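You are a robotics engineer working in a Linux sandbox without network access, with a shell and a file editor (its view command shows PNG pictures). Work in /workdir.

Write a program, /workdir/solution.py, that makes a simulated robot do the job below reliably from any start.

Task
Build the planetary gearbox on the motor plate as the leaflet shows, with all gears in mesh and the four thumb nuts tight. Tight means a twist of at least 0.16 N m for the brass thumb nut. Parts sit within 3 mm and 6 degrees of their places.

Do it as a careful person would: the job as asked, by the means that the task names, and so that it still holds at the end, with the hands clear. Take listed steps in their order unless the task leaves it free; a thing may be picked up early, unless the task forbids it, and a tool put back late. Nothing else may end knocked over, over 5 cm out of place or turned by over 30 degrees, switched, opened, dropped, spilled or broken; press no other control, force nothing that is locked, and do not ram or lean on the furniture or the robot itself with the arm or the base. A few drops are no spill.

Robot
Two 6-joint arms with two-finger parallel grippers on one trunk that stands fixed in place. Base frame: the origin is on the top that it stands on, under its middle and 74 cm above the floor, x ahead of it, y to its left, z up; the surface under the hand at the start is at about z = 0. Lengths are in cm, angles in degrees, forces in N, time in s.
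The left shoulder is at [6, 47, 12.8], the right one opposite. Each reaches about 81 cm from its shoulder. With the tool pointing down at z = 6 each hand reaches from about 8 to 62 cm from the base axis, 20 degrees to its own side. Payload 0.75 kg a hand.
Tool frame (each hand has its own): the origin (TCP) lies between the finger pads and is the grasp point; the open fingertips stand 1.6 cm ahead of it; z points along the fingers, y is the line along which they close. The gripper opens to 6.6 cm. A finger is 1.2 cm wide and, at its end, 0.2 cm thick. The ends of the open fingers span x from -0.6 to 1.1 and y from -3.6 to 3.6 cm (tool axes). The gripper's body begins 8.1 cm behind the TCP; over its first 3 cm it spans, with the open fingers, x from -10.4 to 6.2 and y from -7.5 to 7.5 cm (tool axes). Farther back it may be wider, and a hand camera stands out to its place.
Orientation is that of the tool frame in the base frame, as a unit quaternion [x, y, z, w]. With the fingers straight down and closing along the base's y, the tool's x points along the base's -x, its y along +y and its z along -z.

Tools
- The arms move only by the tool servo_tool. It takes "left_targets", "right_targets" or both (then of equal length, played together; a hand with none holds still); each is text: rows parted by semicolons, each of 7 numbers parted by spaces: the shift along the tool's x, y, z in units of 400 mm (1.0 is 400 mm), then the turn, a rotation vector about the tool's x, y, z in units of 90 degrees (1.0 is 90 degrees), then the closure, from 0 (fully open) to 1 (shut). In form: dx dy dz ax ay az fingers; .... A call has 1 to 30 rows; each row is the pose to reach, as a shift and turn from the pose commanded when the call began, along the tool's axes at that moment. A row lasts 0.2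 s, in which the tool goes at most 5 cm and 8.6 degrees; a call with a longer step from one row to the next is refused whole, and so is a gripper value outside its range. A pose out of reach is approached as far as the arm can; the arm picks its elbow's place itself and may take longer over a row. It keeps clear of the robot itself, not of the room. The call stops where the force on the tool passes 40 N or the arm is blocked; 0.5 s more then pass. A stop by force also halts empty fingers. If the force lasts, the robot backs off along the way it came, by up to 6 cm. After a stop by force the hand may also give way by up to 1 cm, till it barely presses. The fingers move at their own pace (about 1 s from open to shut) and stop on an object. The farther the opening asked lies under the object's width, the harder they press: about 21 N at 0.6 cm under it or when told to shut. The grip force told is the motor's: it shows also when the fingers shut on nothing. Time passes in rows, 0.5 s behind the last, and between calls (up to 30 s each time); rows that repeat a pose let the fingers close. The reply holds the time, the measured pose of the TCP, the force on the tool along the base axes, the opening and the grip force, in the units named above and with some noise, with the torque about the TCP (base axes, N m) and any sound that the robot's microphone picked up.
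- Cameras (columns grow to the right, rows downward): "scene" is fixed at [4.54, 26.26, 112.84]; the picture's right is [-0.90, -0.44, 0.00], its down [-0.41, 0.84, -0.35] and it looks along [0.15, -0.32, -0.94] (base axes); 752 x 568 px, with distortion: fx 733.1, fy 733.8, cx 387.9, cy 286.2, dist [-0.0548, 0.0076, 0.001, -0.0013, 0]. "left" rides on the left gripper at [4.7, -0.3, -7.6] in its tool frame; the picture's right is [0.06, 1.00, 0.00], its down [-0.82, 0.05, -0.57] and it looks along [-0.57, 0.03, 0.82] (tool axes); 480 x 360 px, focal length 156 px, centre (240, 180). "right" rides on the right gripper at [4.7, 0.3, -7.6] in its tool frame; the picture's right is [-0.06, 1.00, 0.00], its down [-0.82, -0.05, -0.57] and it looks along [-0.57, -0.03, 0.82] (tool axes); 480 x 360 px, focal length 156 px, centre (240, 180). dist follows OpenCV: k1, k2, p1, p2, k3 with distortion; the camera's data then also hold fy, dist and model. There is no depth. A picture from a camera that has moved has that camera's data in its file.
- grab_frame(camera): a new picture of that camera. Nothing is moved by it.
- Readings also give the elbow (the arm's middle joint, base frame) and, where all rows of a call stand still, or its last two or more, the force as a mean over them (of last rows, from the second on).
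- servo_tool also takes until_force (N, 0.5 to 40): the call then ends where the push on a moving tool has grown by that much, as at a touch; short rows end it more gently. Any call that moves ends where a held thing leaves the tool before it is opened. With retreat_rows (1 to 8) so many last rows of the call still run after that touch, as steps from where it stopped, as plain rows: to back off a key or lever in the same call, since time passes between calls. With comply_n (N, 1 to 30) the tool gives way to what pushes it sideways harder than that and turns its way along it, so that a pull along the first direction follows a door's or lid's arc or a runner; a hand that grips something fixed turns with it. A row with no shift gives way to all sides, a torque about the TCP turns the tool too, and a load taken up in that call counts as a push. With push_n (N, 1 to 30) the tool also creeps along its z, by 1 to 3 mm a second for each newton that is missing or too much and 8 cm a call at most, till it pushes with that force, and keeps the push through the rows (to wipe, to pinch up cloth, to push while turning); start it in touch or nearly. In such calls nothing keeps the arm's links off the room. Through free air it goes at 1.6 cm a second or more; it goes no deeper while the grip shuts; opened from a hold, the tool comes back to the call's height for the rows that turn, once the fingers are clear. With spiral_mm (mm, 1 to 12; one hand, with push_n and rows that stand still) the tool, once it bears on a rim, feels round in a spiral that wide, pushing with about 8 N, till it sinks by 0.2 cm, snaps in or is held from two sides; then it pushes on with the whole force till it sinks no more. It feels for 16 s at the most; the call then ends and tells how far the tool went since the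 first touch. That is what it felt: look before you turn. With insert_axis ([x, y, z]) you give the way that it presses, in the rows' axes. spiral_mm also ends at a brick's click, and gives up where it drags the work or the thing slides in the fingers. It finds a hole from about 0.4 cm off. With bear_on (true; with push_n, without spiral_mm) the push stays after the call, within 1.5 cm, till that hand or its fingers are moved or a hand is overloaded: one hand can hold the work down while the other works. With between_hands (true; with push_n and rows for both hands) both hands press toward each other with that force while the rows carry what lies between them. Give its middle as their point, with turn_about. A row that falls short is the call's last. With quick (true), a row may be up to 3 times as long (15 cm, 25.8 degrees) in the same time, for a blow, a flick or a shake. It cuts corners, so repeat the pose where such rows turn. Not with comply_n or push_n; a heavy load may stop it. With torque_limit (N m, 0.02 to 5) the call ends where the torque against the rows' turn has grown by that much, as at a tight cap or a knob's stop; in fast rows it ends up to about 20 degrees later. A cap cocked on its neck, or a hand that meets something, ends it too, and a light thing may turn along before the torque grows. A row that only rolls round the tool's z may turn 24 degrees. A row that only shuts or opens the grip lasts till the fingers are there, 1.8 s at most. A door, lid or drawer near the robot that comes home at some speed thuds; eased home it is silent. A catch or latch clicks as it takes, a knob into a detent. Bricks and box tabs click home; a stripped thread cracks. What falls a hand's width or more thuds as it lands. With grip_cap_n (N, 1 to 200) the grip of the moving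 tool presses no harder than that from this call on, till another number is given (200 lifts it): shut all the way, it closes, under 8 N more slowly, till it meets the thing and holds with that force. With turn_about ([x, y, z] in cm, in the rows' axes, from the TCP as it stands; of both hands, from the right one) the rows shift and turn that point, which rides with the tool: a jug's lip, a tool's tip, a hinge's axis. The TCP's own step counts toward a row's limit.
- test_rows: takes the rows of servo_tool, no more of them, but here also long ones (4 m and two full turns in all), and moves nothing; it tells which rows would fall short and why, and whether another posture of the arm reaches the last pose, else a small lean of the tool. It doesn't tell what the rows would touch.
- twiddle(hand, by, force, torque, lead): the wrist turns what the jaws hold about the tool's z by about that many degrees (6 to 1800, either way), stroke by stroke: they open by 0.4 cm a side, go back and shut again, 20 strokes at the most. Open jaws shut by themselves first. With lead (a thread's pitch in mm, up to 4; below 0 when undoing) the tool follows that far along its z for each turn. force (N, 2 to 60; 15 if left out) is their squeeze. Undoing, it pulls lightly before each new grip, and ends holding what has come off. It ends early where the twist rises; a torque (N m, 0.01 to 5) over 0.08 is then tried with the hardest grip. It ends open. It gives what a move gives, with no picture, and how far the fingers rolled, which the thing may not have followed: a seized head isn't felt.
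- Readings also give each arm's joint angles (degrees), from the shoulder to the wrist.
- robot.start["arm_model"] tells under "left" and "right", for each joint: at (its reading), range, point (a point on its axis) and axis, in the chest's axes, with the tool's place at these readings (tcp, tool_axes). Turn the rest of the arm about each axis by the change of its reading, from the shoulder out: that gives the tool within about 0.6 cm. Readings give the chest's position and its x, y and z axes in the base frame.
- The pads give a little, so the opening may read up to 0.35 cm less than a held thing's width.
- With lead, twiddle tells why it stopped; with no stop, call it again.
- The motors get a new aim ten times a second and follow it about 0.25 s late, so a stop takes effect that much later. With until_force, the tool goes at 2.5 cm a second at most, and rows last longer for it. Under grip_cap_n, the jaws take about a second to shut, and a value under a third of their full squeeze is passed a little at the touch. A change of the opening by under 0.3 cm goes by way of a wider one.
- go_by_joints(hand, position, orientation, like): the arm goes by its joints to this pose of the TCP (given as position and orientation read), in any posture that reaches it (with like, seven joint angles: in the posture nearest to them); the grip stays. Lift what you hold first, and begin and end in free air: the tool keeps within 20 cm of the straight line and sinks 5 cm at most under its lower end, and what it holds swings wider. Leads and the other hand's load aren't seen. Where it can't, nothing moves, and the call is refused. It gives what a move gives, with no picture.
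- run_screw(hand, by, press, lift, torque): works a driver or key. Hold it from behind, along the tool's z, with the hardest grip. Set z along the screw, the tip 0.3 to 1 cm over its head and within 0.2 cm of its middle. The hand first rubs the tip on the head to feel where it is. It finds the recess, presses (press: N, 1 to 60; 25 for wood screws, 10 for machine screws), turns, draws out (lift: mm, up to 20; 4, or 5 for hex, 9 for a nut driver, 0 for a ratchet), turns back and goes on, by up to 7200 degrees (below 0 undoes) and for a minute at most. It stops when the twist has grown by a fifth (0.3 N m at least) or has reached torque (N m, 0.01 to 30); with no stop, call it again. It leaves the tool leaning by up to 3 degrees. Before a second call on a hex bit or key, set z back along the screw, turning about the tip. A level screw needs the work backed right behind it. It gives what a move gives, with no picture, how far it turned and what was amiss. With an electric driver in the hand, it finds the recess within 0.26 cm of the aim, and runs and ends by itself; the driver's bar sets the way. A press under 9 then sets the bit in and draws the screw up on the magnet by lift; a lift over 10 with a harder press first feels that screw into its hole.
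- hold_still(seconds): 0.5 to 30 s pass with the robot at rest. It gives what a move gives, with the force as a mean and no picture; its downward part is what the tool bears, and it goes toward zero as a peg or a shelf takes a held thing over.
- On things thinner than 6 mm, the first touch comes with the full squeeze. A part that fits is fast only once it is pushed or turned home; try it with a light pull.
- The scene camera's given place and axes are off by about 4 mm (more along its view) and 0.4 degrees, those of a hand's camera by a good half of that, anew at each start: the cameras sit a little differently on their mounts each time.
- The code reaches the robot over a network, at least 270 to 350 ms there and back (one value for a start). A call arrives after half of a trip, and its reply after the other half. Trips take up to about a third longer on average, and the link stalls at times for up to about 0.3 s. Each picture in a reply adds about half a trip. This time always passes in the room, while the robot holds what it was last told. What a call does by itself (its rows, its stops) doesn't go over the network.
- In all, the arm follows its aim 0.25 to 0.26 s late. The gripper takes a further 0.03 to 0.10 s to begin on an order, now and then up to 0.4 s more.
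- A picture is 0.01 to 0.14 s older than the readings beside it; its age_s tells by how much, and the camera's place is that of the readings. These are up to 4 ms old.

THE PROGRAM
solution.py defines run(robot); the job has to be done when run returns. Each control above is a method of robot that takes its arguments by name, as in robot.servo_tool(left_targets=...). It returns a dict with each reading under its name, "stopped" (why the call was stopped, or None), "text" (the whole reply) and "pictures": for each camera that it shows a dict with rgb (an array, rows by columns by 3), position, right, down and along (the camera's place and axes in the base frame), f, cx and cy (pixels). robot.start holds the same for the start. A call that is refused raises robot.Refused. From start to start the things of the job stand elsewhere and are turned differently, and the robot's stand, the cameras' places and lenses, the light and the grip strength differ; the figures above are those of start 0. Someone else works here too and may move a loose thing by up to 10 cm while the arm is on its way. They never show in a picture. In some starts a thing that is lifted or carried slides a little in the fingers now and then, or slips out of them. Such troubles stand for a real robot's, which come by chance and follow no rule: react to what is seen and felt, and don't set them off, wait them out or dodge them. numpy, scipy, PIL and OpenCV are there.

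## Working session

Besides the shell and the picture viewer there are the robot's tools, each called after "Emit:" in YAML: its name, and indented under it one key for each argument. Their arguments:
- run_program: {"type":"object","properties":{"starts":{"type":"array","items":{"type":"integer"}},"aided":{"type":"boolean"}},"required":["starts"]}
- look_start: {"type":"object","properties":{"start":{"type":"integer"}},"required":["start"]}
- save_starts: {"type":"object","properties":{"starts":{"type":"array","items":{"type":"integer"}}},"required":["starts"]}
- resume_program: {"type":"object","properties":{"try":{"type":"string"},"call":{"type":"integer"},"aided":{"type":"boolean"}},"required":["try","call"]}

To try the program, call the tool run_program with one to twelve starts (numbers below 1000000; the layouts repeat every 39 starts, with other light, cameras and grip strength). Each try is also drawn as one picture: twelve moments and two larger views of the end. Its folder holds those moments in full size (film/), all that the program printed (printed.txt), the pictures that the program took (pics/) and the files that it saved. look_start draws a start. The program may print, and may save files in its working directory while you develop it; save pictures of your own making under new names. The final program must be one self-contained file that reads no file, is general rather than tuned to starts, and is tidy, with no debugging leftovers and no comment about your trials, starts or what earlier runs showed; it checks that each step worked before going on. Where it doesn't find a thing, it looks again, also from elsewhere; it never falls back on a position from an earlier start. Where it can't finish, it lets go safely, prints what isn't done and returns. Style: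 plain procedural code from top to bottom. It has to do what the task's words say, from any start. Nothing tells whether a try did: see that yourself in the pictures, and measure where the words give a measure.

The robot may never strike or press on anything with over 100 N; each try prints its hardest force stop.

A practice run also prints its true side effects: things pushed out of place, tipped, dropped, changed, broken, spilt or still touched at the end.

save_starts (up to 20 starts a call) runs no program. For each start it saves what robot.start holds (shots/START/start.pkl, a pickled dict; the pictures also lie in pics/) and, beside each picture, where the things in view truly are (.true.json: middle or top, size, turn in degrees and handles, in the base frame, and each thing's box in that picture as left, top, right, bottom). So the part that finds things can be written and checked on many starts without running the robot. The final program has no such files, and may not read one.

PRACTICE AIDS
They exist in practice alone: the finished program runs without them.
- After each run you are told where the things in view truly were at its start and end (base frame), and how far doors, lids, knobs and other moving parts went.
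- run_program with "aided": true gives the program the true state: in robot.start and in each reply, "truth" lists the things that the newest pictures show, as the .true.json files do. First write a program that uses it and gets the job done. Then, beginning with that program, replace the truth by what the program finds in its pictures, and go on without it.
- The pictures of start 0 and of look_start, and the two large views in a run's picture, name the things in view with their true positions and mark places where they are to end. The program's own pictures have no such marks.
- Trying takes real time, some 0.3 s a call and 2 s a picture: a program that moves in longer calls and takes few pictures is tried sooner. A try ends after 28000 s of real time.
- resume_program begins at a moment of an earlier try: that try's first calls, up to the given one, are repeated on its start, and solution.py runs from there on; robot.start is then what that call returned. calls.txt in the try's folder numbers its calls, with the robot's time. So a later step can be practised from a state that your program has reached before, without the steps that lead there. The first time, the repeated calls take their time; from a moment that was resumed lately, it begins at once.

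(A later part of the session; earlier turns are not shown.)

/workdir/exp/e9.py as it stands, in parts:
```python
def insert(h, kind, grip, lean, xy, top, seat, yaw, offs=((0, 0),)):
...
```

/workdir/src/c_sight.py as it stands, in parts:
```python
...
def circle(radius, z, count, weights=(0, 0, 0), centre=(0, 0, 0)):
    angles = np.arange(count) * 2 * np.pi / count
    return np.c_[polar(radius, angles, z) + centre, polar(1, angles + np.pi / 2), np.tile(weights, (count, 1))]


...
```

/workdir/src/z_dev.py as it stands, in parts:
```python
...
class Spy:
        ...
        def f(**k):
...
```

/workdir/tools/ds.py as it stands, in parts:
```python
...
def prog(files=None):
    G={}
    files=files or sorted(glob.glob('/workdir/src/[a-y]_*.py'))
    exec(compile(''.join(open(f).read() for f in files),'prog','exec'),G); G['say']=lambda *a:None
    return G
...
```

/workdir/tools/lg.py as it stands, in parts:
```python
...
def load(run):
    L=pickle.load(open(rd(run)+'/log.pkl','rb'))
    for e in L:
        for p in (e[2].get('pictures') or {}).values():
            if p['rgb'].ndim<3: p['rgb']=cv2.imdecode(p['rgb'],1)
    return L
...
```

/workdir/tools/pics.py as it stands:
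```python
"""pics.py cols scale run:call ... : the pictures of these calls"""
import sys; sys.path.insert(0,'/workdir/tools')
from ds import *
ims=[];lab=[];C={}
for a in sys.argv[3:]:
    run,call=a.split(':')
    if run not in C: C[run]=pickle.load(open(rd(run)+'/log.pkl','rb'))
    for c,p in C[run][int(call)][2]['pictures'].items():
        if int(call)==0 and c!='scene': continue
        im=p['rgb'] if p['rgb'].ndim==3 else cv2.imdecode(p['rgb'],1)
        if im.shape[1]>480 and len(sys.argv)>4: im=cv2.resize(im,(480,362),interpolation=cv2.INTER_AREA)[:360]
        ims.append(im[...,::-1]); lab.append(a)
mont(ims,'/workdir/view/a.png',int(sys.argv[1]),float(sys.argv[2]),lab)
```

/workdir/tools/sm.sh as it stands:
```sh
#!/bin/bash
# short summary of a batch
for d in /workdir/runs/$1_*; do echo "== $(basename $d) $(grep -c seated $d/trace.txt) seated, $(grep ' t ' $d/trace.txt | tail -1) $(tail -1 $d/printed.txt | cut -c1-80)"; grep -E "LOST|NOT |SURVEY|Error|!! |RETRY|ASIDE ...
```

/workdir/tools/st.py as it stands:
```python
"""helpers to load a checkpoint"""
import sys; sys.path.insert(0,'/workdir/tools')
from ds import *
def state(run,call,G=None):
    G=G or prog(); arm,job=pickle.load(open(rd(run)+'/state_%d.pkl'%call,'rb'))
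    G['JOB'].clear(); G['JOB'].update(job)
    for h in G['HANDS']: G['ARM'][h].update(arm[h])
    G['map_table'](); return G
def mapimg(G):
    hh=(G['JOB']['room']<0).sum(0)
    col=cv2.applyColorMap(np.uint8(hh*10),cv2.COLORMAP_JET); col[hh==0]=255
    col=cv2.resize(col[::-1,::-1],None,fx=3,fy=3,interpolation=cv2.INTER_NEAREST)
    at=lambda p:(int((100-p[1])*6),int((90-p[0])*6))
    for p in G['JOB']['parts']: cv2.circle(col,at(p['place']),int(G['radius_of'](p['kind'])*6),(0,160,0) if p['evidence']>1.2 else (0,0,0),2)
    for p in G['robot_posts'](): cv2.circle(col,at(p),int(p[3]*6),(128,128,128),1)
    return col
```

Emit:
run_program:
  starts: [132,143,144,145,146,147,148,149,150,151,152,153]
  aided: true

```text
start 132: the program ran to its end; ended at 1296 s after 624 calls; force stops 0; side effects: none; picture: runs/047_start132/film.png
truly, at the start (base frame, cm): sun gear middle [40.3, -14.5, 1.7], turned 46.0 degrees; planet bearing middle [47.8, 15.8, 0.6], turned 72.0 degrees; planet gear middle [6.2, 17.1, 1.2], turned 147.0 degrees; pin spacer middle [37.4, -2.1, 1.3], turned 108.0 degrees; planet bearing middle [48.3, 21.3, 0.6], turned -110.0 degrees; planet gear middle [17.7, 23.9, 1.2], turned 33.0 degrees; pin spacer middle [41.7, -1.7, 1.3], turned 142.0 degrees; planet bearing middle [17.3, -6.5, 0.6], turned 27.0 degrees; planet gear middle [17.7, 13.9, 1.2], turned 120.0 degrees; pin spacer middle [39.6, 14.5, 1.3], turned -17.0 degrees; planet bearing middle [45.0, 41.5, 0.6], turned 39.0 degrees; planet gear middle [57.4, -0.3, 1.2], turned 50.0 degrees; pin spacer middle [45.3, 29.2, 1.3], turned -132.0 degrees; ring gear middle [29.5, 51.5, 1.2], turned -78.0 degrees; cross brace middle [38.6, 69.9, 0.5], turned -136.0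 degrees; brass thumb nut middle [15.8, 35.4, 0.9], turned -140.0 degrees
truly, at the end (base frame, cm): sun gear middle [33.5, 30.0, 7.6], turned 162.0 degrees; planet gear middle [36.1, 32.6, 7.1], turned -123.0 degrees; pin spacer middle [36.1, 32.6, 8.4], turned 141.0 degrees; planet gear middle [30.8, 32.6, 7.1], turned 49.0 degrees; planet gear middle [36.1, 27.4, 7.1], turned 145.0 degrees; planet gear middle [30.9, 27.4, 7.1], turned -163.0 degrees; ring gear middle [33.5, 29.9, 7.0], turned -104.0 degrees; cross brace middle [33.5, 30.0, 10.2], turned -135.0 degrees; brass thumb nut middle [36.2, 27.3, 11.5], turned -115.0 degrees; brass thumb nut middle [36.2, 32.7, 11.5], turned -48.0 degrees; brass thumb nut middle [30.8, 32.7, 11.5], turned -44.0 degrees; brass thumb nut middle [30.8, 27.3, 11.5], turned -9.0 degrees; clamp nut middle [27.0, -40.0, 8.4], turned -90.0 degrees; scrap tray middle [27.5, -55.5, 1.5], turned -94.0 degrees; fan guard middle [27.0, -32.0, 6.2], turned -90.0 degrees; cooling fan middle [27.0, -32.0, 5.9], turned -90.0 degrees
The gearbox is built and its four nuts are tight.

start 143: the program ran to its end; ended at 1456 s after 707 calls; force stops 0; side effects: none; picture: runs/047_start143/film.png
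truly, at the start (base frame, cm): sun gear middle [45.6, -4.6, 1.7], turned 69.0 degrees; planet bearing middle [16.9, -7.1, 0.6], turned -102.0 degrees; planet gear middle [22.2, -32.3, 1.2], turned -65.0 degrees; pin spacer middle [48.7, -42.9, 1.3], turned 26.0 degrees; planet bearing middle [23.8, -46.2, 0.6], turned -129.0 degrees; planet gear middle [39.2, -38.8, 1.2], turned -104.0 degrees; pin spacer middle [17.6, -24.3, 1.3], turned 137.0 degrees; planet bearing middle [25.6, -41.0, 0.6], turned 84.0 degrees; planet gear middle [15.4, -0.7, 1.2], turned 66.0 degrees; pin spacer middle [14.6, -28.7, 1.3], turned -132.0 degrees; planet bearing middle [41.3, -24.4, 0.6], turned 28.0 degrees; planet gear middle [31.7, -25.1, 1.2], turned -168.0 degrees; pin spacer middle [24.4, -23.8, 1.3], turned 166.0 degrees; ring gear middle [32.0, 12.0, 1.2], turned -56.0 degrees; cross brace middle [56.6, 20.8, 0.5], turned 79.0 degrees; brass thumb nut middle [13.7, 28.5, 0.9], turned 107.0 degrees
truly, at the end (base frame, cm): sun gear middle [33.5, -10.0, 7.6], turned 123.0 degrees; planet gear middle [30.8, -7.4, 7.1], turned 14.0 degrees; planet gear middle [30.9, -12.6, 7.1], turned -58.0 degrees; planet gear middle [36.1, -12.6, 7.1], turned 114.0 degrees; planet gear middle [36.0, -7.3, 7.1], turned -153.0 degrees; ring gear middle [33.4, -10.0, 7.0], turned 34.0 degrees; cross brace middle [33.5, -10.0, 10.2], turned -135.0 degrees; brass thumb nut middle [30.9, -12.6, 11.5], turned 74.0 degrees; brass thumb nut middle [30.9, -7.3, 11.5], turned 104.0 degrees; brass thumb nut middle [36.2, -12.6, 11.5], turned -148.0 degrees; brass thumb nut middle [36.2, -7.3, 11.5], turned 24.0 degrees; clamp nut middle [27.0, -64.0, 8.4], turned -90.0 degrees; burnt stepper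 driver middle [23.5, -54.5, 1.2], turned -76.0 degrees; gear motor middle [23.5, 44.0, 0.9], turned -70.0 degrees; teal kit box right lid wing middle [30.7, 54.6, 0.2], turned to 0.0 degrees (shut 90.0, open 0.0); teal kit box right back ear middle [22.0, 53.6, 0.2], turned to 0.0 degrees (shut 90.0, open 0.0)
truly, parts that move: teal kit box right lid wing turns from 90 (shut) to 0 (open) degrees: 0 at the start, 0 to 0 on the way, 0 at the end; teal kit box right back ear turns from 90 (shut) to 0 (open) degrees: 0 at the start, 0 to 0 on the way, 0 at the end
The gearbox is built and its four nuts are tight.

start 144: the program ran to its end; ended at 1234 s after 602 calls; force stops 0; side effects: none; picture: runs/047_start144/film.png
truly, at the start (base frame, cm): sun gear middle [45.7, -0.6, 1.7], turned -19.0 degrees; planet bearing middle [27.2, -19.7, 0.6], turned -55.0 degrees; planet gear middle [38.9, -17.4, 1.2], turned -90.0 degrees; pin spacer middle [23.1, 1.9, 1.3], turned -68.0 degrees; planet bearing middle [45.0, 8.9, 0.6], turned 103.0 degrees; planet gear middle [18.5, 9.3, 1.2], turned -84.0 degrees; pin spacer middle [18.1, 0.4, 1.3], turned -64.0 degrees; planet bearing middle [15.7, -35.5, 0.6], turned -26.0 degrees; planet gear middle [9.2, -16.8, 1.2], turned 172.0 degrees; pin spacer middle [1.2, -15.2, 1.3], turned 107.0 degrees; planet bearing middle [50.3, 18.1, 0.6], turned -9.0 degrees; planet gear middle [41.4, -27.1, 1.2], turned 71.0 degrees; pin spacer middle [17.4, -19.2, 1.3], turned 67.0 degrees; ring gear middle [22.7, 23.5, 1.2], turned 29.0 degrees; cross brace middle [40.7, 23.6, 0.5], turned 125.0 degrees; brass thumb nut middle [53.2, 35.0, 0.9], turned -96.0 degrees
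truly, at the end (base frame, cm): sun gear middle [33.5, 5.0, 7.6], turned 70.0 degrees; planet gear middle [36.2, 2.5, 7.1], turned -47.0 degrees; pin spacer middle [30.8, 7.7, 8.4], turned -131.0 degrees; planet gear middle [30.8, 7.6, 7.1], turned -69.0 degrees; pin spacer middle [30.8, 2.4, 8.4], turned -34.0 degrees; planet gear middle [36.2, 7.6, 7.1], turned 112.0 degrees; pin spacer middle [36.1, 7.6, 8.4], turned -166.0 degrees; planet gear middle [30.9, 2.3, 7.1], turned 80.0 degrees; pin spacer middle [36.2, 2.3, 8.4], turned 59.0 degrees; ring gear middle [33.4, 5.1, 7.0], turned 4.0 degrees; cross brace middle [33.5, 5.0, 10.2], turned 45.0 degrees; brass thumb nut middle [30.8, 2.3, 11.5], turned -130.0 degrees; brass thumb nut middle [30.8, 7.7, 11.5], turned -114.0 degrees; brass thumb nut middle [36.2, 2.3, 11.5], turned -153.0 degrees; brass thumb nut middle [36.2, 7.7, 11.5], turned 132.0 degrees; clamp nut middle [27.0, -49.0, 8.4], turned -90.0 degrees
The gearbox is built and its four nuts are tight.

start 145: the program ran to its end; ended at 1290 s after 625 calls; force stops 0; side effects: none; picture: runs/047_start145/film.png
truly, at the start (base frame, cm): sun gear middle [35.7, -37.5, 1.7], turned -100.0 degrees; planet bearing middle [15.5, -2.5, 0.6], turned 140.0 degrees; planet gear middle [41.0, -24.8, 1.2], turned 104.0 degrees; pin spacer middle [24.5, -35.6, 1.3], turned -178.0 degrees; planet bearing middle [17.4, -9.0, 0.6], turned 78.0 degrees; planet gear middle [32.3, -47.4, 1.2], turned -59.0 degrees; pin spacer middle [46.5, -18.1, 1.3], turned -99.0 degrees; planet bearing middle [48.5, -3.6, 0.6], turned -19.0 degrees; planet gear middle [25.4, -21.2, 1.2], turned 136.0 degrees; pin spacer middle [16.7, -31.4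, 1.3], turned 83.0 degrees; planet bearing middle [48.1, -37.7, 0.6], turned -168.0 degrees; planet gear middle [45.8, -12.3, 1.2], turned 78.0 degrees; pin spacer middle [48.6, -26.6, 1.3], turned 60.0 degrees; ring gear middle [23.3, 16.7, 1.2], turned -101.0 degrees; cross brace middle [43.8, 20.8, 0.5], turned 179.0 degrees; brass thumb nut middle [34.8, 35.9, 0.9], turned 163.0 degrees
truly, at the end (base frame, cm): sun gear middle [33.5, -5.0, 7.6], turned -29.0 degrees; planet gear middle [30.9, -7.7, 7.1], turned 106.0 degrees; pin spacer middle [30.9, -2.4, 8.4], turned -148.0 degrees; planet gear middle [30.8, -2.4, 7.1], turned 18.0 degrees; planet gear middle [36.1, -2.4, 7.1], turned 125.0 degrees; pin spacer middle [30.8, -7.6, 8.4], turned 86.0 degrees; planet gear middle [36.1, -7.6, 7.1], turned -105.0 degrees; pin spacer middle [36.1, -2.4, 8.4], turned 65.0 degrees; ring gear middle [33.5, -5.1, 7.0], turned -55.0 degrees; cross brace middle [33.5, -5.0, 10.2], turned 135.0 degrees; brass thumb nut middle [36.2, -2.3, 11.5], turned 104.0 degrees; brass thumb nut middle [30.9, -7.6, 11.5], turned 24.0 degrees; brass thumb nut middle [30.8, -2.3, 11.5], turned -24.0 degrees; brass thumb nut middle [36.2, -7.6, 11.5], turned 121.0 degrees; clamp nut middle [27.0, -59.0, 8.4], turned -90.0 degrees; burnt stepper driver middle [23.5, -49.5, 1.2], turned -76.0 degrees
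The gearbox is built and its four nuts are tight.

start 146: the program ran to its end; ended at 1358 s after 650 calls; force stops 0; side effects: none; picture: runs/047_start146/film.png
truly, at the start (base frame, cm): sun gear middle [14.1, -23.5, 1.7], turned 65.0 degrees; planet bearing middle [19.4, -19.5, 0.6], turned 177.0 degrees; planet gear middle [46.8, -29.8, 1.2], turned 97.0 degrees; pin spacer middle [32.9, -44.6, 1.3], turned 0.0 degrees; planet bearing middle [9.7, -12.8, 0.6], turned -53.0 degrees; planet gear middle [43.2, -39.4, 1.2], turned 102.0 degrees; pin spacer middle [38.9, -33.9, 1.3], turned -32.0 degrees; planet bearing middle [18.9, -43.9, 0.6], turned -166.0 degrees; planet gear middle [22.1, -36.2, 1.2], turned -170.0 degrees; pin spacer middle [29.9, -24.5, 1.3], turned -21.0 degrees; planet bearing middle [46.8, -3.3, 0.6], turned 136.0 degrees; planet gear middle [30.7, -39.0, 1.2], turned -77.0 degrees; pin spacer middle [38.6, -29.1, 1.3], turned -116.0 degrees; ring gear middle [16.7, 27.0, 1.2], turned 0.0 degrees; cross brace middle [34.3, 20.3, 0.5], turned -64.0 degrees; brass thumb nut middle [14.2, 1.3, 0.9], turned -87.0 degrees
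truly, at the end (base frame, cm): sun gear middle [33.5, -10.0, 7.6], turned 114.0 degrees; planet gear middle [36.1, -12.7, 7.1], turned 133.0 degrees; planet gear middle [36.1, -7.3, 7.1], turned 113.0 degrees; planet gear middle [30.8, -7.4, 7.1], turned -97.0 degrees; planet gear middle [31.0, -12.7, 7.1], turned -66.0 degrees; ring gear middle [33.6, -9.9, 7.0], turned 46.0 degrees; cross brace middle [33.5, -10.0, 10.2], turned -135.0 degrees; brass thumb nut middle [36.2, -7.3, 11.5], turned -87.0 degrees; brass thumb nut middle [30.9, -12.6, 11.5], turned 154.0 degrees; brass thumb nut middle [30.9, -7.3, 11.5], turned -121.0 degrees; brass thumb nut middle [36.2, -12.6, 11.5], turned 103.0 degrees; clamp nut middle [27.0, -64.0, 8.4], turned -90.0 degrees; burnt stepper driver middle [23.5, -54.5, 1.2], turned -76.0 degrees; gear motor middle [23.5, 44.0, 0.9], turned -70.0 degrees; teal kit box right lid wing middle [30.7, 54.6, 0.2], turned to 0.0 degrees (shut 90.0, open 0.0); teal kit box right back ear middle [22.0, 53.6, 0.2], turned to 0.0 degrees (shut 90.0, open 0.0)
truly, parts that move: teal kit box right lid wing turns from 90 (shut) to 0 (open) degrees: 0 at the start, 0 to 0 on the way, 0 at the end; teal kit box right back ear turns from 90 (shut) to 0 (open) degrees: 0 at the start, 0 to 0 on the way, 0 at the end
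The gearbox is built and its four nuts are tight.

start 147: the program ran to its end; ended at 1261 s after 625 calls; force stops 0; side effects: none; picture: runs/047_start147/film.png
truly, at the start (base frame, cm): sun gear middle [51.4, -29.9, 1.7], turned -144.0 degrees; planet bearing middle [32.8, -35.1, 0.6], turned 67.0 degrees; planet gear middle [15.6, -7.7, 1.2], turned 94.0 degrees; pin spacer middle [32.1, -13.9, 1.3], turned -107.0 degrees; planet bearing middle [21.8, -12.9, 0.6], turned -114.0 degrees; planet gear middle [37.0, -21.8, 1.2], turned -85.0 degrees; pin spacer middle [13.4, -14.9, 1.3], turned -151.0 degrees; planet bearing middle [38.8, -14.1, 0.6], turned 23.0 degrees; planet gear middle [22.2, -25.0, 1.2], turned 92.0 degrees; pin spacer middle [43.8, -15.7, 1.3], turned -146.0 degrees; planet bearing middle [44.4, -30.8, 0.6], turned -153.0 degrees; planet gear middle [61.8, -27.9, 1.2], turned 95.0 degrees; pin spacer middle [46.5, -26.3, 1.3], turned 81.0 degrees; ring gear middle [26.0, 21.2, 1.2], turned -86.0 degrees; cross brace middle [43.6, 27.7, 0.5], turned 102.0 degrees; brass thumb nut middle [28.0, 39.3, 0.9], turned 34.0 degrees
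truly, at the end (base frame, cm): sun gear middle [33.5, 0.0, 7.6], turned -67.0 degrees; planet gear middle [30.9, 2.6, 7.1], turned 122.0 degrees; planet gear middle [30.9, -2.6, 7.1], turned -69.0 degrees; pin spacer middle [36.1, 2.6, 8.4], turned -171.0 degrees; planet gear middle [36.1, -2.6, 7.1], turned 22.0 degrees; planet gear middle [36.1, 2.7, 7.1], turned -68.0 degrees; ring gear middle [33.5, -0.1, 7.0], turned -113.0 degrees; cross brace middle [33.5, 0.0, 10.2], turned 45.0 degrees; brass thumb nut middle [36.2, 2.7, 11.5], turned -48.0 degrees; brass thumb nut middle [30.8, 2.7, 11.5], turned 4.0 degrees; brass thumb nut middle [36.2, -2.7, 11.5], turned 157.0 degrees; brass thumb nut middle [30.8, -2.7, 11.5], turned 112.0 degrees; clamp nut middle [27.0, -54.0, 8.4], turned -90.0 degrees; fan guard middle [27.0, -62.0, 6.2], turned -90.0 degrees; cooling fan middle [27.0, -62.0, 5.9], turned -90.0 degrees; burnt stepper driver middle [23.5, -44.5, 1.2], turned -76.0 degrees
The gearbox is built and its four nuts are tight.

start 148: the program ran to its end; ended at 1257 s after 612 calls; force stops 0; side effects: none; picture: runs/047_start148/film.png
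truly, at the start (base frame, cm): sun gear middle [39.2, -25.8, 1.7], turned 25.0 degrees; planet bearing middle [22.8, -8.4, 0.6], turned 141.0 degrees; planet gear middle [10.7, 8.6, 1.2], turned -155.0 degrees; pin spacer middle [39.4, -21.0, 1.3], turned -56.0 degrees; planet bearing middle [45.4, 2.0, 0.6], turned -73.0 degrees; planet gear middle [26.7, -16.2, 1.2], turned -121.0 degrees; pin spacer middle [6.2, -20.9, 1.3], turned 96.0 degrees; planet bearing middle [46.0, -15.2, 0.6], turned -172.0 degrees; planet gear middle [13.6, -6.8, 1.2], turned 77.0 degrees; pin spacer middle [39.9, -1.4, 1.3], turned -178.0 degrees; planet bearing middle [39.7, 16.9, 0.6], turned 52.0 degrees; planet gear middle [54.1, -24.0, 1.2], turned -75.0 degrees; pin spacer middle [10.5, -21.7, 1.3], turned 40.0 degrees; ring gear middle [21.5, 25.1, 1.2], turned -98.0 degrees; cross brace middle [47.2, 39.7, 0.5], turned -94.0 degrees; brass thumb nut middle [31.3, 49.3, 0.9], turned -60.0 degrees
truly, at the end (base frame, cm): sun gear middle [28.5, 5.0, 7.6], turned 89.0 degrees; planet gear middle [25.9, 2.3, 7.1], turned 167.0 degrees; planet gear middle [25.8, 7.6, 7.1], turned 99.0 degrees; pin spacer middle [31.2, 7.7, 8.4], turned 83.0 degrees; planet gear middle [31.2, 2.4, 7.1], turned 97.0 degrees; planet gear middle [31.1, 7.7, 7.1], turned -52.0 degrees; ring gear middle [28.5, 5.0, 7.0], turned -122.0 degrees; cross brace middle [28.5, 5.0, 10.2], turned -135.0 degrees; brass thumb nut middle [31.2, 7.7, 11.5], turned -165.0 degrees; brass thumb nut middle [25.8, 7.7, 11.5], turned 156.0 degrees; brass thumb nut middle [31.2, 2.3, 11.5], turned 142.0 degrees; brass thumb nut middle [25.8, 2.3, 11.5], turned -6.0 degrees; clamp nut middle [22.0, -49.0, 8.4],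 turned -90.0 degrees; fan guard middle [22.0, -57.0, 6.2], turned -90.0 degrees; cooling fan middle [22.0, -57.0, 5.9], turned -90.0 degrees; fan deck middle [22.0, -57.0, 4.8], turned -90.0 degrees
The gearbox is built and its four nuts are tight.

start 149: the program ran to its end; ended at 1297 s after 622 calls; force stops 0; side effects: none; picture: runs/047_start149/film.png
truly, at the start (base frame, cm): sun gear middle [25.9, -17.5, 1.7], turned 170.0 degrees; planet bearing middle [34.4, -22.8, 0.6], turned -170.0 degrees; planet gear middle [33.8, -7.4, 1.2], turned 15.0 degrees; pin spacer middle [23.3, -4.9, 1.3], turned -76.0 degrees; planet bearing middle [52.2, -15.3, 0.6], turned -171.0 degrees; planet gear middle [17.3, -3.6, 1.2], turned 75.0 degrees; pin spacer middle [34.6, -18.5, 1.3], turned 118.0 degrees; planet bearing middle [7.2, 12.8, 0.6], turned -74.0 degrees; planet gear middle [39.2, 0.3, 1.2], turned -178.0 degrees; planet bearing middle [44.5, 10.2, 0.6], turned 77.0 degrees; planet gear middle [42.4, 16.3, 1.2], turned 80.0 degrees; pin spacer middle [17.1, 2.9, 1.3], turned -160.0 degrees; ring gear middle [20.7, 33.9, 1.2], turned -83.0 degrees; cross brace middle [38.7, 30.8, 0.5], turned -33.0 degrees; brass thumb nut middle [19.9, 49.2, 0.9], turned -134.0 degrees; brass thumb nut middle [29.2, 45.6, 0.9], turned 69.0 degrees
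truly, at the end (base frame, cm): sun gear middle [28.5, 10.0, 7.6], turned -178.0 degrees; planet gear middle [31.1, 12.7, 7.1], turned -33.0 degrees; planet gear middle [31.1, 7.4, 7.1], turned 116.0 degrees; planet gear middle [25.9, 7.4, 7.1], turned 103.0 degrees; pin spacer middle [31.1, 12.7, 8.4], turned -142.0 degrees; planet gear middle [25.9, 12.6, 7.1], turned 93.0 degrees; ring gear middle [28.4, 10.1, 7.0], turned -116.0 degrees; cross brace middle [28.5, 10.0, 10.2], turned -45.0 degrees; brass thumb nut middle [25.8, 7.4, 11.5], turned 170.0 degrees; brass thumb nut middle [31.1, 7.4, 11.5], turned 20.0 degrees; brass thumb nut middle [31.1, 12.7, 11.5], turned 138.0 degrees; brass thumb nut middle [25.8, 12.7, 11.5], turned -83.0 degrees; clamp nut middle [22.0, -44.0, 8.4], turned -90.0 degrees; fan guard middle [22.0, -52.0, 6.2], turned -90.0 degrees; cooling fan middle [22.0, -52.0, 5.9], turned -90.0 degrees; clamp nut middle [22.0, -60.0, 8.4], turned -90.0 degrees
The gearbox is built and its four nuts are tight.

start 150: the program ran to its end; ended at 1305 s after 648 calls; force stops 0; side effects: none; picture: runs/047_start150/film.png
truly, at the start (base frame, cm): sun gear middle [8.4, -9.5, 1.7], turned 151.0 degrees; planet bearing middle [33.3, 3.2, 0.6], turned 57.0 degrees; planet gear middle [29.4, -5.1, 1.2], turned 176.0 degrees; pin spacer middle [21.6, -18.3, 1.3], turned 114.0 degrees; planet bearing middle [47.6, 16.7, 0.6], turned -92.0 degrees; planet gear middle [16.1, 15.6, 1.2], turned 2.0 degrees; pin spacer middle [42.4, -26.2, 1.3], turned -80.0 degrees; planet bearing middle [50.0, 4.1, 0.6], turned -101.0 degrees; planet gear middle [42.7, -1.1, 1.2], turned -42.0 degrees; pin spacer middle [9.7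, 17.5, 1.3], turned -143.0 degrees; planet bearing middle [35.3, -8.1, 0.6], turned 32.0 degrees; planet gear middle [35.9, -20.7, 1.2], turned 70.0 degrees; pin spacer middle [46.8, -15.3, 1.3], turned 30.0 degrees; ring gear middle [38.7, 33.3, 1.2], turned -93.0 degrees; cross brace middle [34.9, 57.5, 0.5], turned 138.0 degrees; brass thumb nut middle [14.5, 21.6, 0.9], turned -107.0 degrees
truly, at the end (base frame, cm): sun gear middle [33.5, 15.0, 7.6], turned 168.0 degrees; planet gear middle [36.1, 17.7, 7.1], turned 116.0 degrees; planet gear middle [36.1, 12.5, 7.1], turned 26.0 degrees; planet gear middle [30.8, 17.6, 7.1], turned -37.0 degrees; pin spacer middle [36.1, 17.7, 8.4], turned -109.0 degrees; planet gear middle [30.9, 12.4, 7.1], turned 53.0 degrees; ring gear middle [33.4, 15.1, 7.0], turned -142.0 degrees; cross brace middle [33.5, 15.0, 10.2], turned 45.0 degrees; brass thumb nut middle [30.8, 12.4, 11.5], turned -90.0 degrees; brass thumb nut middle [30.8, 17.7, 11.5], turned -86.0 degrees; brass thumb nut middle [36.1, 17.7, 11.5], turned -53.0 degrees; brass thumb nut middle [36.1, 12.4, 11.5], turned 99.0 degrees; clamp nut middle [27.0, -55.0, 8.4], turned -90.0 degrees; fan guard middle [27.0, -47.0, 6.2], turned -90.0 degrees; cooling fan middle [27.0, -47.0, 5.9], turned -90.0 degrees; clamp nut middle [27.0, -39.0, 8.4], turned -90.0 degrees
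The gearbox is built and its four nuts are tight.

start 151: the program ran to its end; ended at 906 s after 475 calls; force stops 0; side effects: none; picture: runs/047_start151/film.png
truly, at the start (base frame, cm): sun gear middle [44.5, 7.2, 1.7], turned 67.0 degrees; planet bearing middle [39.4, -13.0, 0.6], turned -138.0 degrees; planet gear middle [40.8, -4.2, 1.2], turned 160.0 degrees; pin spacer middle [16.3, -5.5, 1.3], turned 60.0 degrees; planet bearing middle [16.7, -0.6, 0.6], turned 137.0 degrees; planet gear middle [6.5, -9.9, 1.2], turned 145.0 degrees; pin spacer middle [21.4, -17.5, 1.3], turned -10.0 degrees; planet bearing middle [41.6, 17.1, 0.6], turned 26.0 degrees; planet gear middle [30.7, -8.2, 1.2], turned -54.0 degrees; pin spacer middle [37.8, 9.3, 1.3], turned 147.0 degrees; planet bearing middle [24.2, -13.2, 0.6], turned -139.0 degrees; planet gear middle [33.8, -25.4, 1.2], turned 15.0 degrees; pin spacer middle [28.9, -1.7, 1.3], turned 134.0 degrees; ring gear middle [14.4, 29.7, 1.2], turned -31.0 degrees; cross brace middle [33.7, 27.3, 0.5], turned -7.0 degrees; brass thumb nut middle [18.8, 55.7, 0.9], turned -163.0 degrees
truly, at the end (base frame, cm): sun gear middle [28.5, 10.0, 7.6], turned 159.0 degrees; planet gear middle [31.1, 7.4, 7.1], turned 170.0 degrees; pin spacer middle [31.1, 7.4, 8.4], turned 74.0 degrees; planet gear middle [31.0, 12.7, 7.1], turned 161.0 degrees; pin spacer middle [25.8, 7.4, 8.4], turned 6.0 degrees; planet gear middle [25.8, 12.6, 7.1], turned -69.0 degrees; planet gear middle [25.9, 7.4, 7.1], turned 40.0 degrees; pin spacer middle [25.8, 12.7, 8.4], turned 161.0 degrees; ring gear middle [28.4, 10.0, 7.0], turned -20.0 degrees; cross brace middle [33.7, 27.3, 0.5], turned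 -7.0 degrees; brass thumb nut middle [18.8, 55.7, 0.9], turned -163.0 degrees; brass thumb nut middle [38.4, 48.4, 0.9], turned -137.0 degrees; brass thumb nut middle [46.4, 40.6, 0.9], turned 105.0 degrees; brass thumb nut middle [24.2, 48.4, 0.9], turned -118.0 degrees; clamp nut middle [22.0, -44.0, 8.4], turned -90.0 degrees; fan guard middle [22.0, -52.0, 6.2], turned -90.0 degrees
truly, parts that move: teal kit box right lid wing turns from 90 (shut) to 0 (open) degrees: 0 at the start, 0 to 0 on the way, 0 at the end
Not fitted: 1 spacer, 1 brace, 4 nut

start 152: the program ran to its end; ended at 1398 s after 654 calls; force stops 0; side effects: none; picture: runs/047_start152/film.png
truly, at the start (base frame, cm): sun gear middle [17.7, -3.8, 1.7], turned -169.0 degrees; planet bearing middle [30.5, -28.6, 0.6], turned 46.0 degrees; planet gear middle [44.0, 2.2, 1.2], turned 114.0 degrees; pin spacer middle [45.4, -27.8, 1.3], turned -106.0 degrees; planet bearing middle [19.2, -22.7, 0.6], turned -146.0 degrees; planet gear middle [16.2, 4.4, 1.2], turned 51.0 degrees; pin spacer middle [26.7, -23.3, 1.3], turned 135.0 degrees; planet bearing middle [51.3, -24.4, 0.6], turned 176.0 degrees; planet gear middle [25.5, -15.0, 1.2], turned 150.0 degrees; pin spacer middle [16.4, -11.1, 1.3], turned -76.0 degrees; planet bearing middle [15.3, -32.0, 0.6], turned 60.0 degrees; planet gear middle [38.0, -15.3, 1.2], turned -99.0 degrees; pin spacer middle [16.4, -15.1, 1.3], turned 163.0 degrees; ring gear middle [30.8, 21.8, 1.2], turned 152.0 degrees; cross brace middle [52.7, 38.2, 0.5], turned 127.0 degrees; brass thumb nut middle [45.5, 24.4, 0.9], turned -135.0 degrees
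truly, at the end (base frame, cm): sun gear middle [33.5, 5.0, 7.6], turned -180.0 degrees; planet gear middle [36.1, 7.7, 7.1], turned -16.0 degrees; planet gear middle [30.9, 7.6, 7.1], turned 75.0 degrees; planet gear middle [36.1, 2.4, 7.1], turned -164.0 degrees; planet gear middle [30.9, 2.3, 7.1], turned -72.0 degrees; pin spacer middle [36.1, 7.6, 8.4], turned -173.0 degrees; ring gear middle [33.6, 5.0, 7.0], turned 125.0 degrees; cross brace middle [33.5, 5.0, 10.2], turned 45.0 degrees; brass thumb nut middle [36.1, 7.7, 11.5], turned 99.0 degrees; brass thumb nut middle [30.8, 7.7, 11.5], turned -52.0 degrees; brass thumb nut middle [36.2, 2.4, 11.5], turned 174.0 degrees; brass thumb nut middle [30.8, 2.4, 11.5], turned 99.0 degrees; clamp nut middle [27.0, -49.0, 8.4], turned -90.0 degrees; fan guard middle [27.0, -57.0, 6.2], turned -90.0 degrees; cooling fan middle [27.0, -57.0, 5.9], turned -90.0 degrees; fan deck middle [27.0, -57.0, 4.8], turned -90.0 degrees
The gearbox is built and its four nuts are tight.

start 153: the program ran to its end; ended at 1640 s after 797 calls; force stops 0; side effects: none; picture: runs/047_start153/film.png
truly, at the start (base frame, cm): sun gear middle [47.5, -13.8, 1.7], turned 153.0 degrees; planet bearing middle [38.8, -23.9, 0.6], turned 133.0 degrees; planet gear middle [45.0, 7.1, 1.2], turned -12.0 degrees; pin spacer middle [17.3, -16.4, 1.3], turned -61.0 degrees; planet bearing middle [14.9, -29.9, 0.6], turned -97.0 degrees; planet gear middle [45.5, -23.9, 1.2], turned 102.0 degrees; pin spacer middle [12.2, -3.9, 1.3], turned 65.0 degrees; planet bearing middle [32.8, -20.0, 0.6], turned 45.0 degrees; planet gear middle [25.3, -10.6, 1.2], turned 114.0 degrees; pin spacer middle [11.9, 3.1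, 1.3], turned -23.0 degrees; planet bearing middle [19.9, 2.2, 0.6], turned -55.0 degrees; planet gear middle [37.4, -12.0, 1.2], turned -178.0 degrees; pin spacer middle [35.1, -28.2, 1.3], turned -7.0 degrees; ring gear middle [19.2, 18.3, 1.2], turned -134.0 degrees; cross brace middle [42.6, 25.0, 0.5], turned 101.0 degrees; brass thumb nut middle [27.0, 38.9, 0.9], turned 3.0 degrees
truly, at the end (base frame, cm): sun gear middle [33.5, 5.0, 7.6], turned 176.0 degrees; planet gear middle [36.1, 7.7, 7.1], turned -151.0 degrees; pin spacer middle [36.1, 7.7, 8.4], turned -38.0 degrees; planet gear middle [30.9, 7.6, 7.1], turned -163.0 degrees; planet gear middle [30.8, 2.4, 7.1], turned 128.0 degrees; planet gear middle [36.1, 2.4, 7.1], turned -122.0 degrees; ring gear middle [33.4, 5.0, 7.0], turned -145.0 degrees; cross brace middle [33.5, 5.1, 10.2], turned 45.0 degrees; brass thumb nut middle [36.2, 2.4, 11.5], turned -32.0 degrees; brass thumb nut middle [36.1, 7.7, 11.5], turned -162.0 degrees; brass thumb nut middle [30.8, 7.7, 11.5], turned -17.0 degrees; brass thumb nut middle [30.8, 2.4, 11.5], turned 144.0 degrees; clamp nut middle [27.0, -49.0, 8.4], turned -90.0 degrees; fan guard middle [27.0, -57.0, 6.2], turned -90.0 degrees; cooling fan middle [27.0, -57.0, 5.9], turned -90.0 degrees; fan deck middle [27.0, -57.0, 4.8], turned -90.0 degrees
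The gearbox is built and its four nuts are tight.
```

```bash
cd /workdir; tools/sm.sh 047 120 6; awk '/MOVE spacer/{n++} n>=1' runs/047_start151/trace.txt | grep -vE "^ *[0-9]+ +(plate|above|worked|down|stroke|miss|held|t )" | cut -c1-170 | tail -50
```

```text
== 047_start132 19 seated,  569 t 1164.6 The gearbox is built and its four nuts are tight.
== 047_start143 19 seated,  651 t 1316.5 The gearbox is built and its four nuts are tight.
 259    NOT HELD 1.29
 389    NOT THERE close
 634    NOT THERE
 644    NOT THERE
== 047_start144 19 seated,  544 t 1096.3 The gearbox is built and its four nuts are tight.
== 047_start145 19 seated,  568 t 1147.6 The gearbox is built and its four nuts are tight.
== 047_start146 19 seated,  596 t 1225.9 The gearbox is built and its four nuts are tight.
 479 !!  stopped in row 8 (right hand): the held thing left the tool;  {}
 479 LOST nut [22.5  -8.37 16.97] 0.0
 577    NOT THERE
 590 ASIDE
== 047_start147 19 seated,  572 t 1130.7 The gearbox is built and its four nuts are tight.
 127    NOT THERE
 236 !!  None {'right hand out of reach, approached as far as the arm can': 'row 11 (row 11: joint 5 at its end (1 is at
 238 !!  None {'right hand out of reach, approached as far as the arm can': 'row 2 (row 2: joint 5 at its end (1 is at t
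 260    CAUGHT 3.43
== 047_start148 19 seated,  549 t 1113.1 The gearbox is built and its four nuts are tight.
 553 !!  None {'left hand out of reach, approached as far as the arm can': "row 5 (row 5: the arm would meet the robot's
 555 !!  None {'left hand out of reach, approached as far as the arm can': "row 5 (row 5: the arm would meet the robot's
== 047_start149 19 seated,  562 t 1156.9 The gearbox is built and its four nuts are tight.
 255    CAUGHT 3.32
== 047_start150 19 seated,  590 t 1170.9 The gearbox is built and its four nuts are tight.
 188    NOT THERE
== 047_start151 13 seated,  475 t 905.4 Not fitted: 1 spacer, 1 brace, 4 nut
 326    NOT THERE
 337    NOT THERE
 345 SURVEY
 389 SURVEY
 432 SURVEY
== 047_start152 19 seated,  603 t 1269.7 The gearbox is built and its four nuts are tight.
 164    NOT THERE
 260    NOT THERE
 294 !!  stopped in row 7 (left hand): the held thing left the tool;  {}
 294 LOST ring [25.97 15.98 16.95] 0.0
== 047_start153 20 seated,  739 t 1505.3 The gearbox is built and its four nuts are tight.
 270 SURVEY
 402 !!  stopped in row 10 (right hand): the held thing left the tool;  {}
 402 LOST spacer [31.3  -5.91 15.67] 0.0
 447    NOT THERE
 559    RETRY nut False None 5.32
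 562 LOST nut [36.5   2.41 13.67] 0.0
 267 MOVE spacer [16.68 -5.29] left (0, 0) 3 0.0 0 TRUE [16.3, -5.5] yaw 60.0 tilt 0 z 0.0
 269    rests ['0: 1.94 1.00', '90: 0.96 0.46'] 1.0
 269    locate [16.81 -5.45 -0.32] 285.6 0.92 72 72 by [ 0.13 -0.16 -0.32]
 271    rests ['0: 1.84 0.94', '90: 0.91 0.42'] 1.0
 271    locate [16.79 -5.42 -0.15] 285.6 0.96 72 72 by [-0.02  0.03  0.17]
 285    seated True TRUE [31.1, 7.4] yaw 74.0 tilt 0 z 7.1
 285 MOVE spacer [29.32 -1.39] left (0, 0) 1 0.0 0 TRUE [28.9, -1.7] yaw 134.0 tilt 0 z 0.0
 287    rests ['0: 1.93 1.00', '90: 0.92 0.42'] 1.0
 287    locate [29.25 -1.55 -0.35] 272.9 0.88 72 72 by [-0.07 -0.16 -0.35]
 289    rests ['0: 1.73 0.90', '90: 0.90 0.40'] 1.0
 289    locate [29.26 -1.49 -0.14] 272.9 0.86 72 72 by [0.01 0.05 0.2 ]
 291    rests ['0: 1.80 0.94', '90: 0.87 0.40'] 1.0
 291    locate [29.25 -1.49 -0.17] 272.9 0.9 72 72 by [-0.01  0.   -0.03]
 305    seated True TRUE [25.8, 12.7] yaw 161.0 tilt 0 z 7.1
 305 MOVE spacer [ 21.7  -17.12] right (10, 0) 2 0.6 0 TRUE [21.4, -17.5] yaw -10.0 tilt 0 z 0.0
 308    rests ['0: 2.04 1.00', '90: 1.11 0.50'] 1.0
 308    locate [ 21.78 -17.06  -0.27] 62.3 0.86 72 72 by [ 0.08  0.06 -0.27]
 310    rests ['0: 2.00 0.98', '90: 1.42 0.64'] 1.0
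 310    locate [ 21.78 -17.13  -0.12] 62.3 0.88 72 72 by [-0.   -0.07  0.15]
 324    seated True TRUE [25.8, 7.4] yaw 6.0 tilt 0 z 7.1
 324 MOVE spacer [ 18.76 -34.14] right (0, 0) [array([18., -6.,  0.])] 4.5 0 TRUE [25.8, 7.4] yaw 6.0 tilt 0 z 7.1
 326    rests ['0: 0.87 0.34', '90: 1.55 0.76'] 0.86
 326    locate [ 18.36 -34.09  -0.05] 75.2 0.33 72 72 by [-0.4   0.05 -0.05]
 326    NOT THERE
 328    look round 0 0 1
 330    look round 100 0 1
 333    look round -100 0 1
 333 MOVE spacer [38.01  9.75] left (20, 0) 0 4.8 0 TRUE [37.8, 9.3] yaw 147.0 tilt 0 z 0.0
 337    rests ['0: 1.04 0.52', '90: 0.86 0.40'] 0.74
 337    locate [39.24  9.52  0.07] 175.7 0.32 72 72 by [ 1.23 -0.23  0.07]
 337    NOT THERE
 340    look round 0 0 1
 342    look round 100 0 1
 345    look round -100 0 1
 345 SURVEY
 389 SURVEY
 432 SURVEY
```

```bash
cd /workdir && rm -f view/a.png && python tools/pics.py 3 1 047_start151:337 047_start151:340 047_start151:342 047_start151:345 047_start151:326 047_start151:389; python - <<'E'
import pickle,numpy as np,glob
np.set_printoptions(precision=2,suppress=True)
for s in (267,324,333,345,389,432,475):
    arm,job=pickle.load(open('/workdir/runs/047_start151/state_%d.pkl'%s,'rb'))
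    print(s,job['plate'],[(p['place'][:2].round(1).tolist(),round(float(p['evidence']),2),p['doubts']) for p in job['parts'] if p['kind']=='spacer'])
E
```

```text
267 [28.72 10.32 -0.  ] [([16.7, -5.3], 5.11, 0), ([29.3, -1.4], 5.59, 0), ([18.8, -34.1], 0.79, 0), ([21.7, -17.1], 2.32, 0), ([38.0, 9.7], 0.55, 0)]
324 [28.72 10.32 -0.  ] [([18.8, -34.1], 0.79, 0), ([38.0, 9.7], 0.55, 0)]
333 [28.72 10.32 -0.  ] [([18.9, -34.1], 1.25, 1), ([38.0, 9.8], 0.87, 0)]
345 [28.72 10.32 -0.  ] [([18.9, -34.1], 1.25, 1), ([38.0, 9.8], 0.0, 1)]
389 [28.72 10.32 -0.  ] [([18.9, -34.1], 2.86, 1), ([38.0, 9.8], 0.0, 1), ([65.3, -30.5], 0.15, 0)]
432 [28.72 10.32 -0.  ] [([18.9, -34.1], 4.27, 1), ([38.0, 9.8], 0.0, 1), ([65.3, -30.5], 0.15, 0)]
475 [28.72 10.32 -0.  ] [([18.9, -34.1], 7.15, 1), ([38.0, 9.8], 0.0, 1), ([65.3, -30.5], 0.15, 0)]
```

View /workdir/view/a.png

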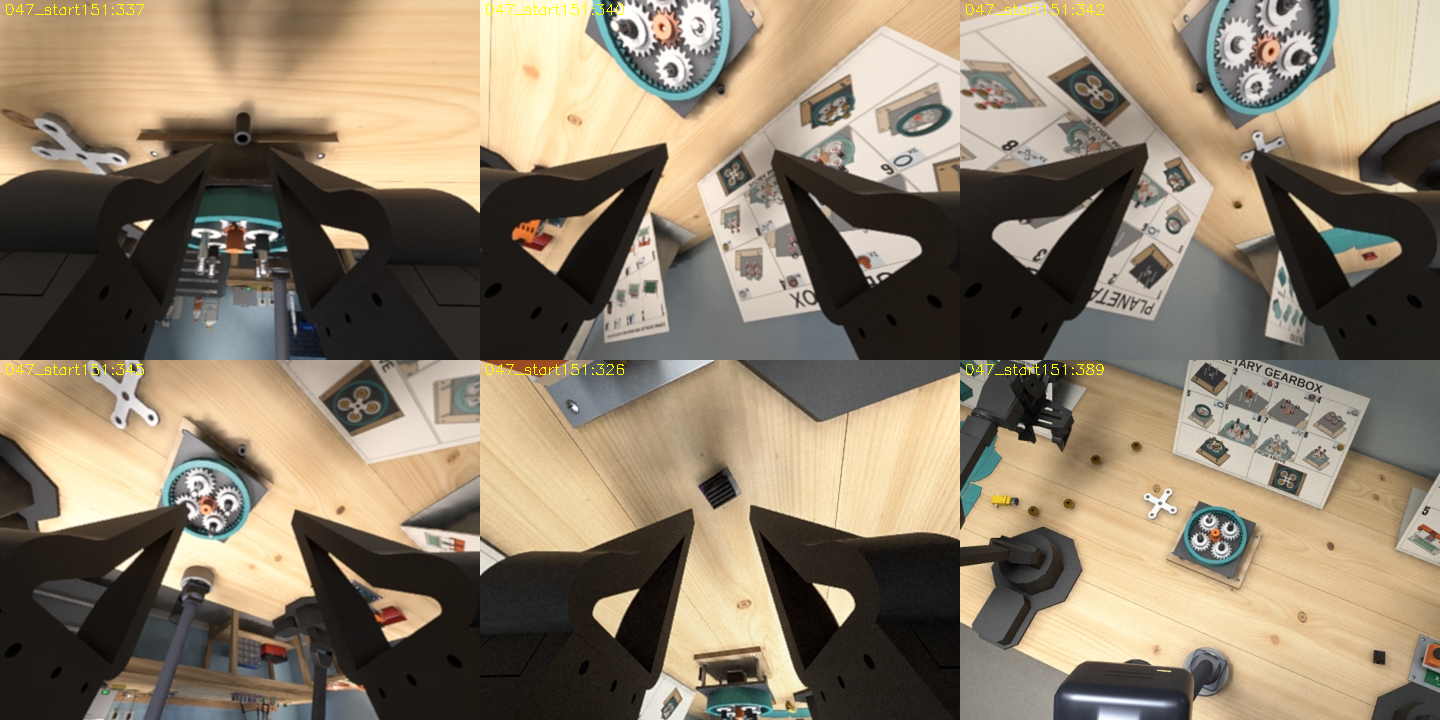

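```bash
cd /workdir && cat > tools/vw.py <<'E'
"""a view of a dev run's call under the present code"""
import sys,re; sys.path.insert(0,'/workdir/tools')
from st import *
LL={}
def view_at(G,run,call):
    if run not in LL: LL.clear(); LL[run]=pickle.load(open(rd(run)+'/log.pkl','rb'))
    e=LL[run][call]; h=e[1]['camera']
    s=max(n for n in (int(re.findall(r'state_(\d+)',f)[0]) for f in glob.glob(rd(run)+'/state_*')) if n<=call)
    arm,job=pickle.load(open(rd(run)+'/state_%d.pkl'%s,'rb')); G['JOB'].update(job)
    for k in G['HANDS']: G['ARM'][k].update(e[3][k])
    p=e[2]['pictures'][h]
    return G['make_view'](h,dict(p,rgb=cv2.imdecode(p['rgb'],1)))
def crop(G,v,at,edges=None,half=30,k=8,gain=1):
    c=G['project'](v,v['camera'],np.array(at[:3],float)+[0,0,1]).round().astype(int)
    im=np.pad(np.nan_to_num(v['image']),((half,half),(half,half),(0,0)))[c[1]:c[1]+2*half,c[0]:c[0]+2*half,::-1]
    im=cv2.resize((255*(im/255)**(1/gain)).clip(0,255).astype(np.uint8),None,fx=k,fy=k,interpolation=cv2.INTER_CUBIC)
    if edges is not None:
        for p in G['project'](v,v['camera'],edges): cv2.circle(im,tuple(((p-c+half+0.5)*k).astype(int).tolist()),1,(0,255,0),-1)
    return im
E
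rm -f view/a.png; python - <<'E'
import sys; sys.path.insert(0,'/workdir/tools')
from vw import *
G=prog(); v=view_at(G,'047_start151',337); ims=[]
place=np.array([38.01,9.75,0,0])
res=[]
for dx in np.arange(-0.6,0.61,0.2):
  for dy in np.arange(-0.6,0.61,0.2):
    st=place+[dx,dy,0,0]; f=G['fit_part'](v,'spacer',st,st*[1,1,1,1],[1,1,0.25]); res.append((f['share'],f['x'],f['hits']))
res.sort(key=lambda r:-r[0]); print([(round(r[0],2),r[1]) for r in res[:3]]); print(res[0][2].astype(int))
x=res[0][1]; fr=G['resting']('spacer',x,0); e=G['part_edges']('spacer',G['invert'](fr)@v['camera'])
print(G['edge_scores'](v,fr,e,np.zeros((1,3))))
b=G['best_match'](v,'spacer',place,1.5,[0]); fb=G['resting']('spacer',b,0); print(b,G['edge_scores'](v,fb,e,np.zeros((1,3))))
ims=[crop(G,v,x,gain=2),crop(G,v,x,G['apply'](fr,e[:,:3]),gain=2),crop(G,v,x,G['apply'](fb,e[:,:3]),gain=2)]
cv2.imwrite('view/a.png',np.hstack(ims))
E
```

```text
[(np.float64(0.6), array([37.78,  9.7 , -0.24,  0.  ])), (np.float64(0.6), array([37.72,  9.7 , -0.4 ,  0.  ])), (np.float64(0.6), array([37.72,  9.7 , -0.39, -0.  ]))]
[0 0 0 0 0 0 0 0 0 0 0 0 0 0 0 0 0 1 1 1 1 1 1 1 1 1 1 1 1 1 1 1 1 1 1 1 1 1 1 1 0 0 0 0 0 0 0 0 0 0 1 1 1 1 1 1 1 1 1 1 1 1 1 1 0 1 0 1 1 1 1 1]
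[0.31]
[39.23  9.53  0.    0.  ] [0.31]
```

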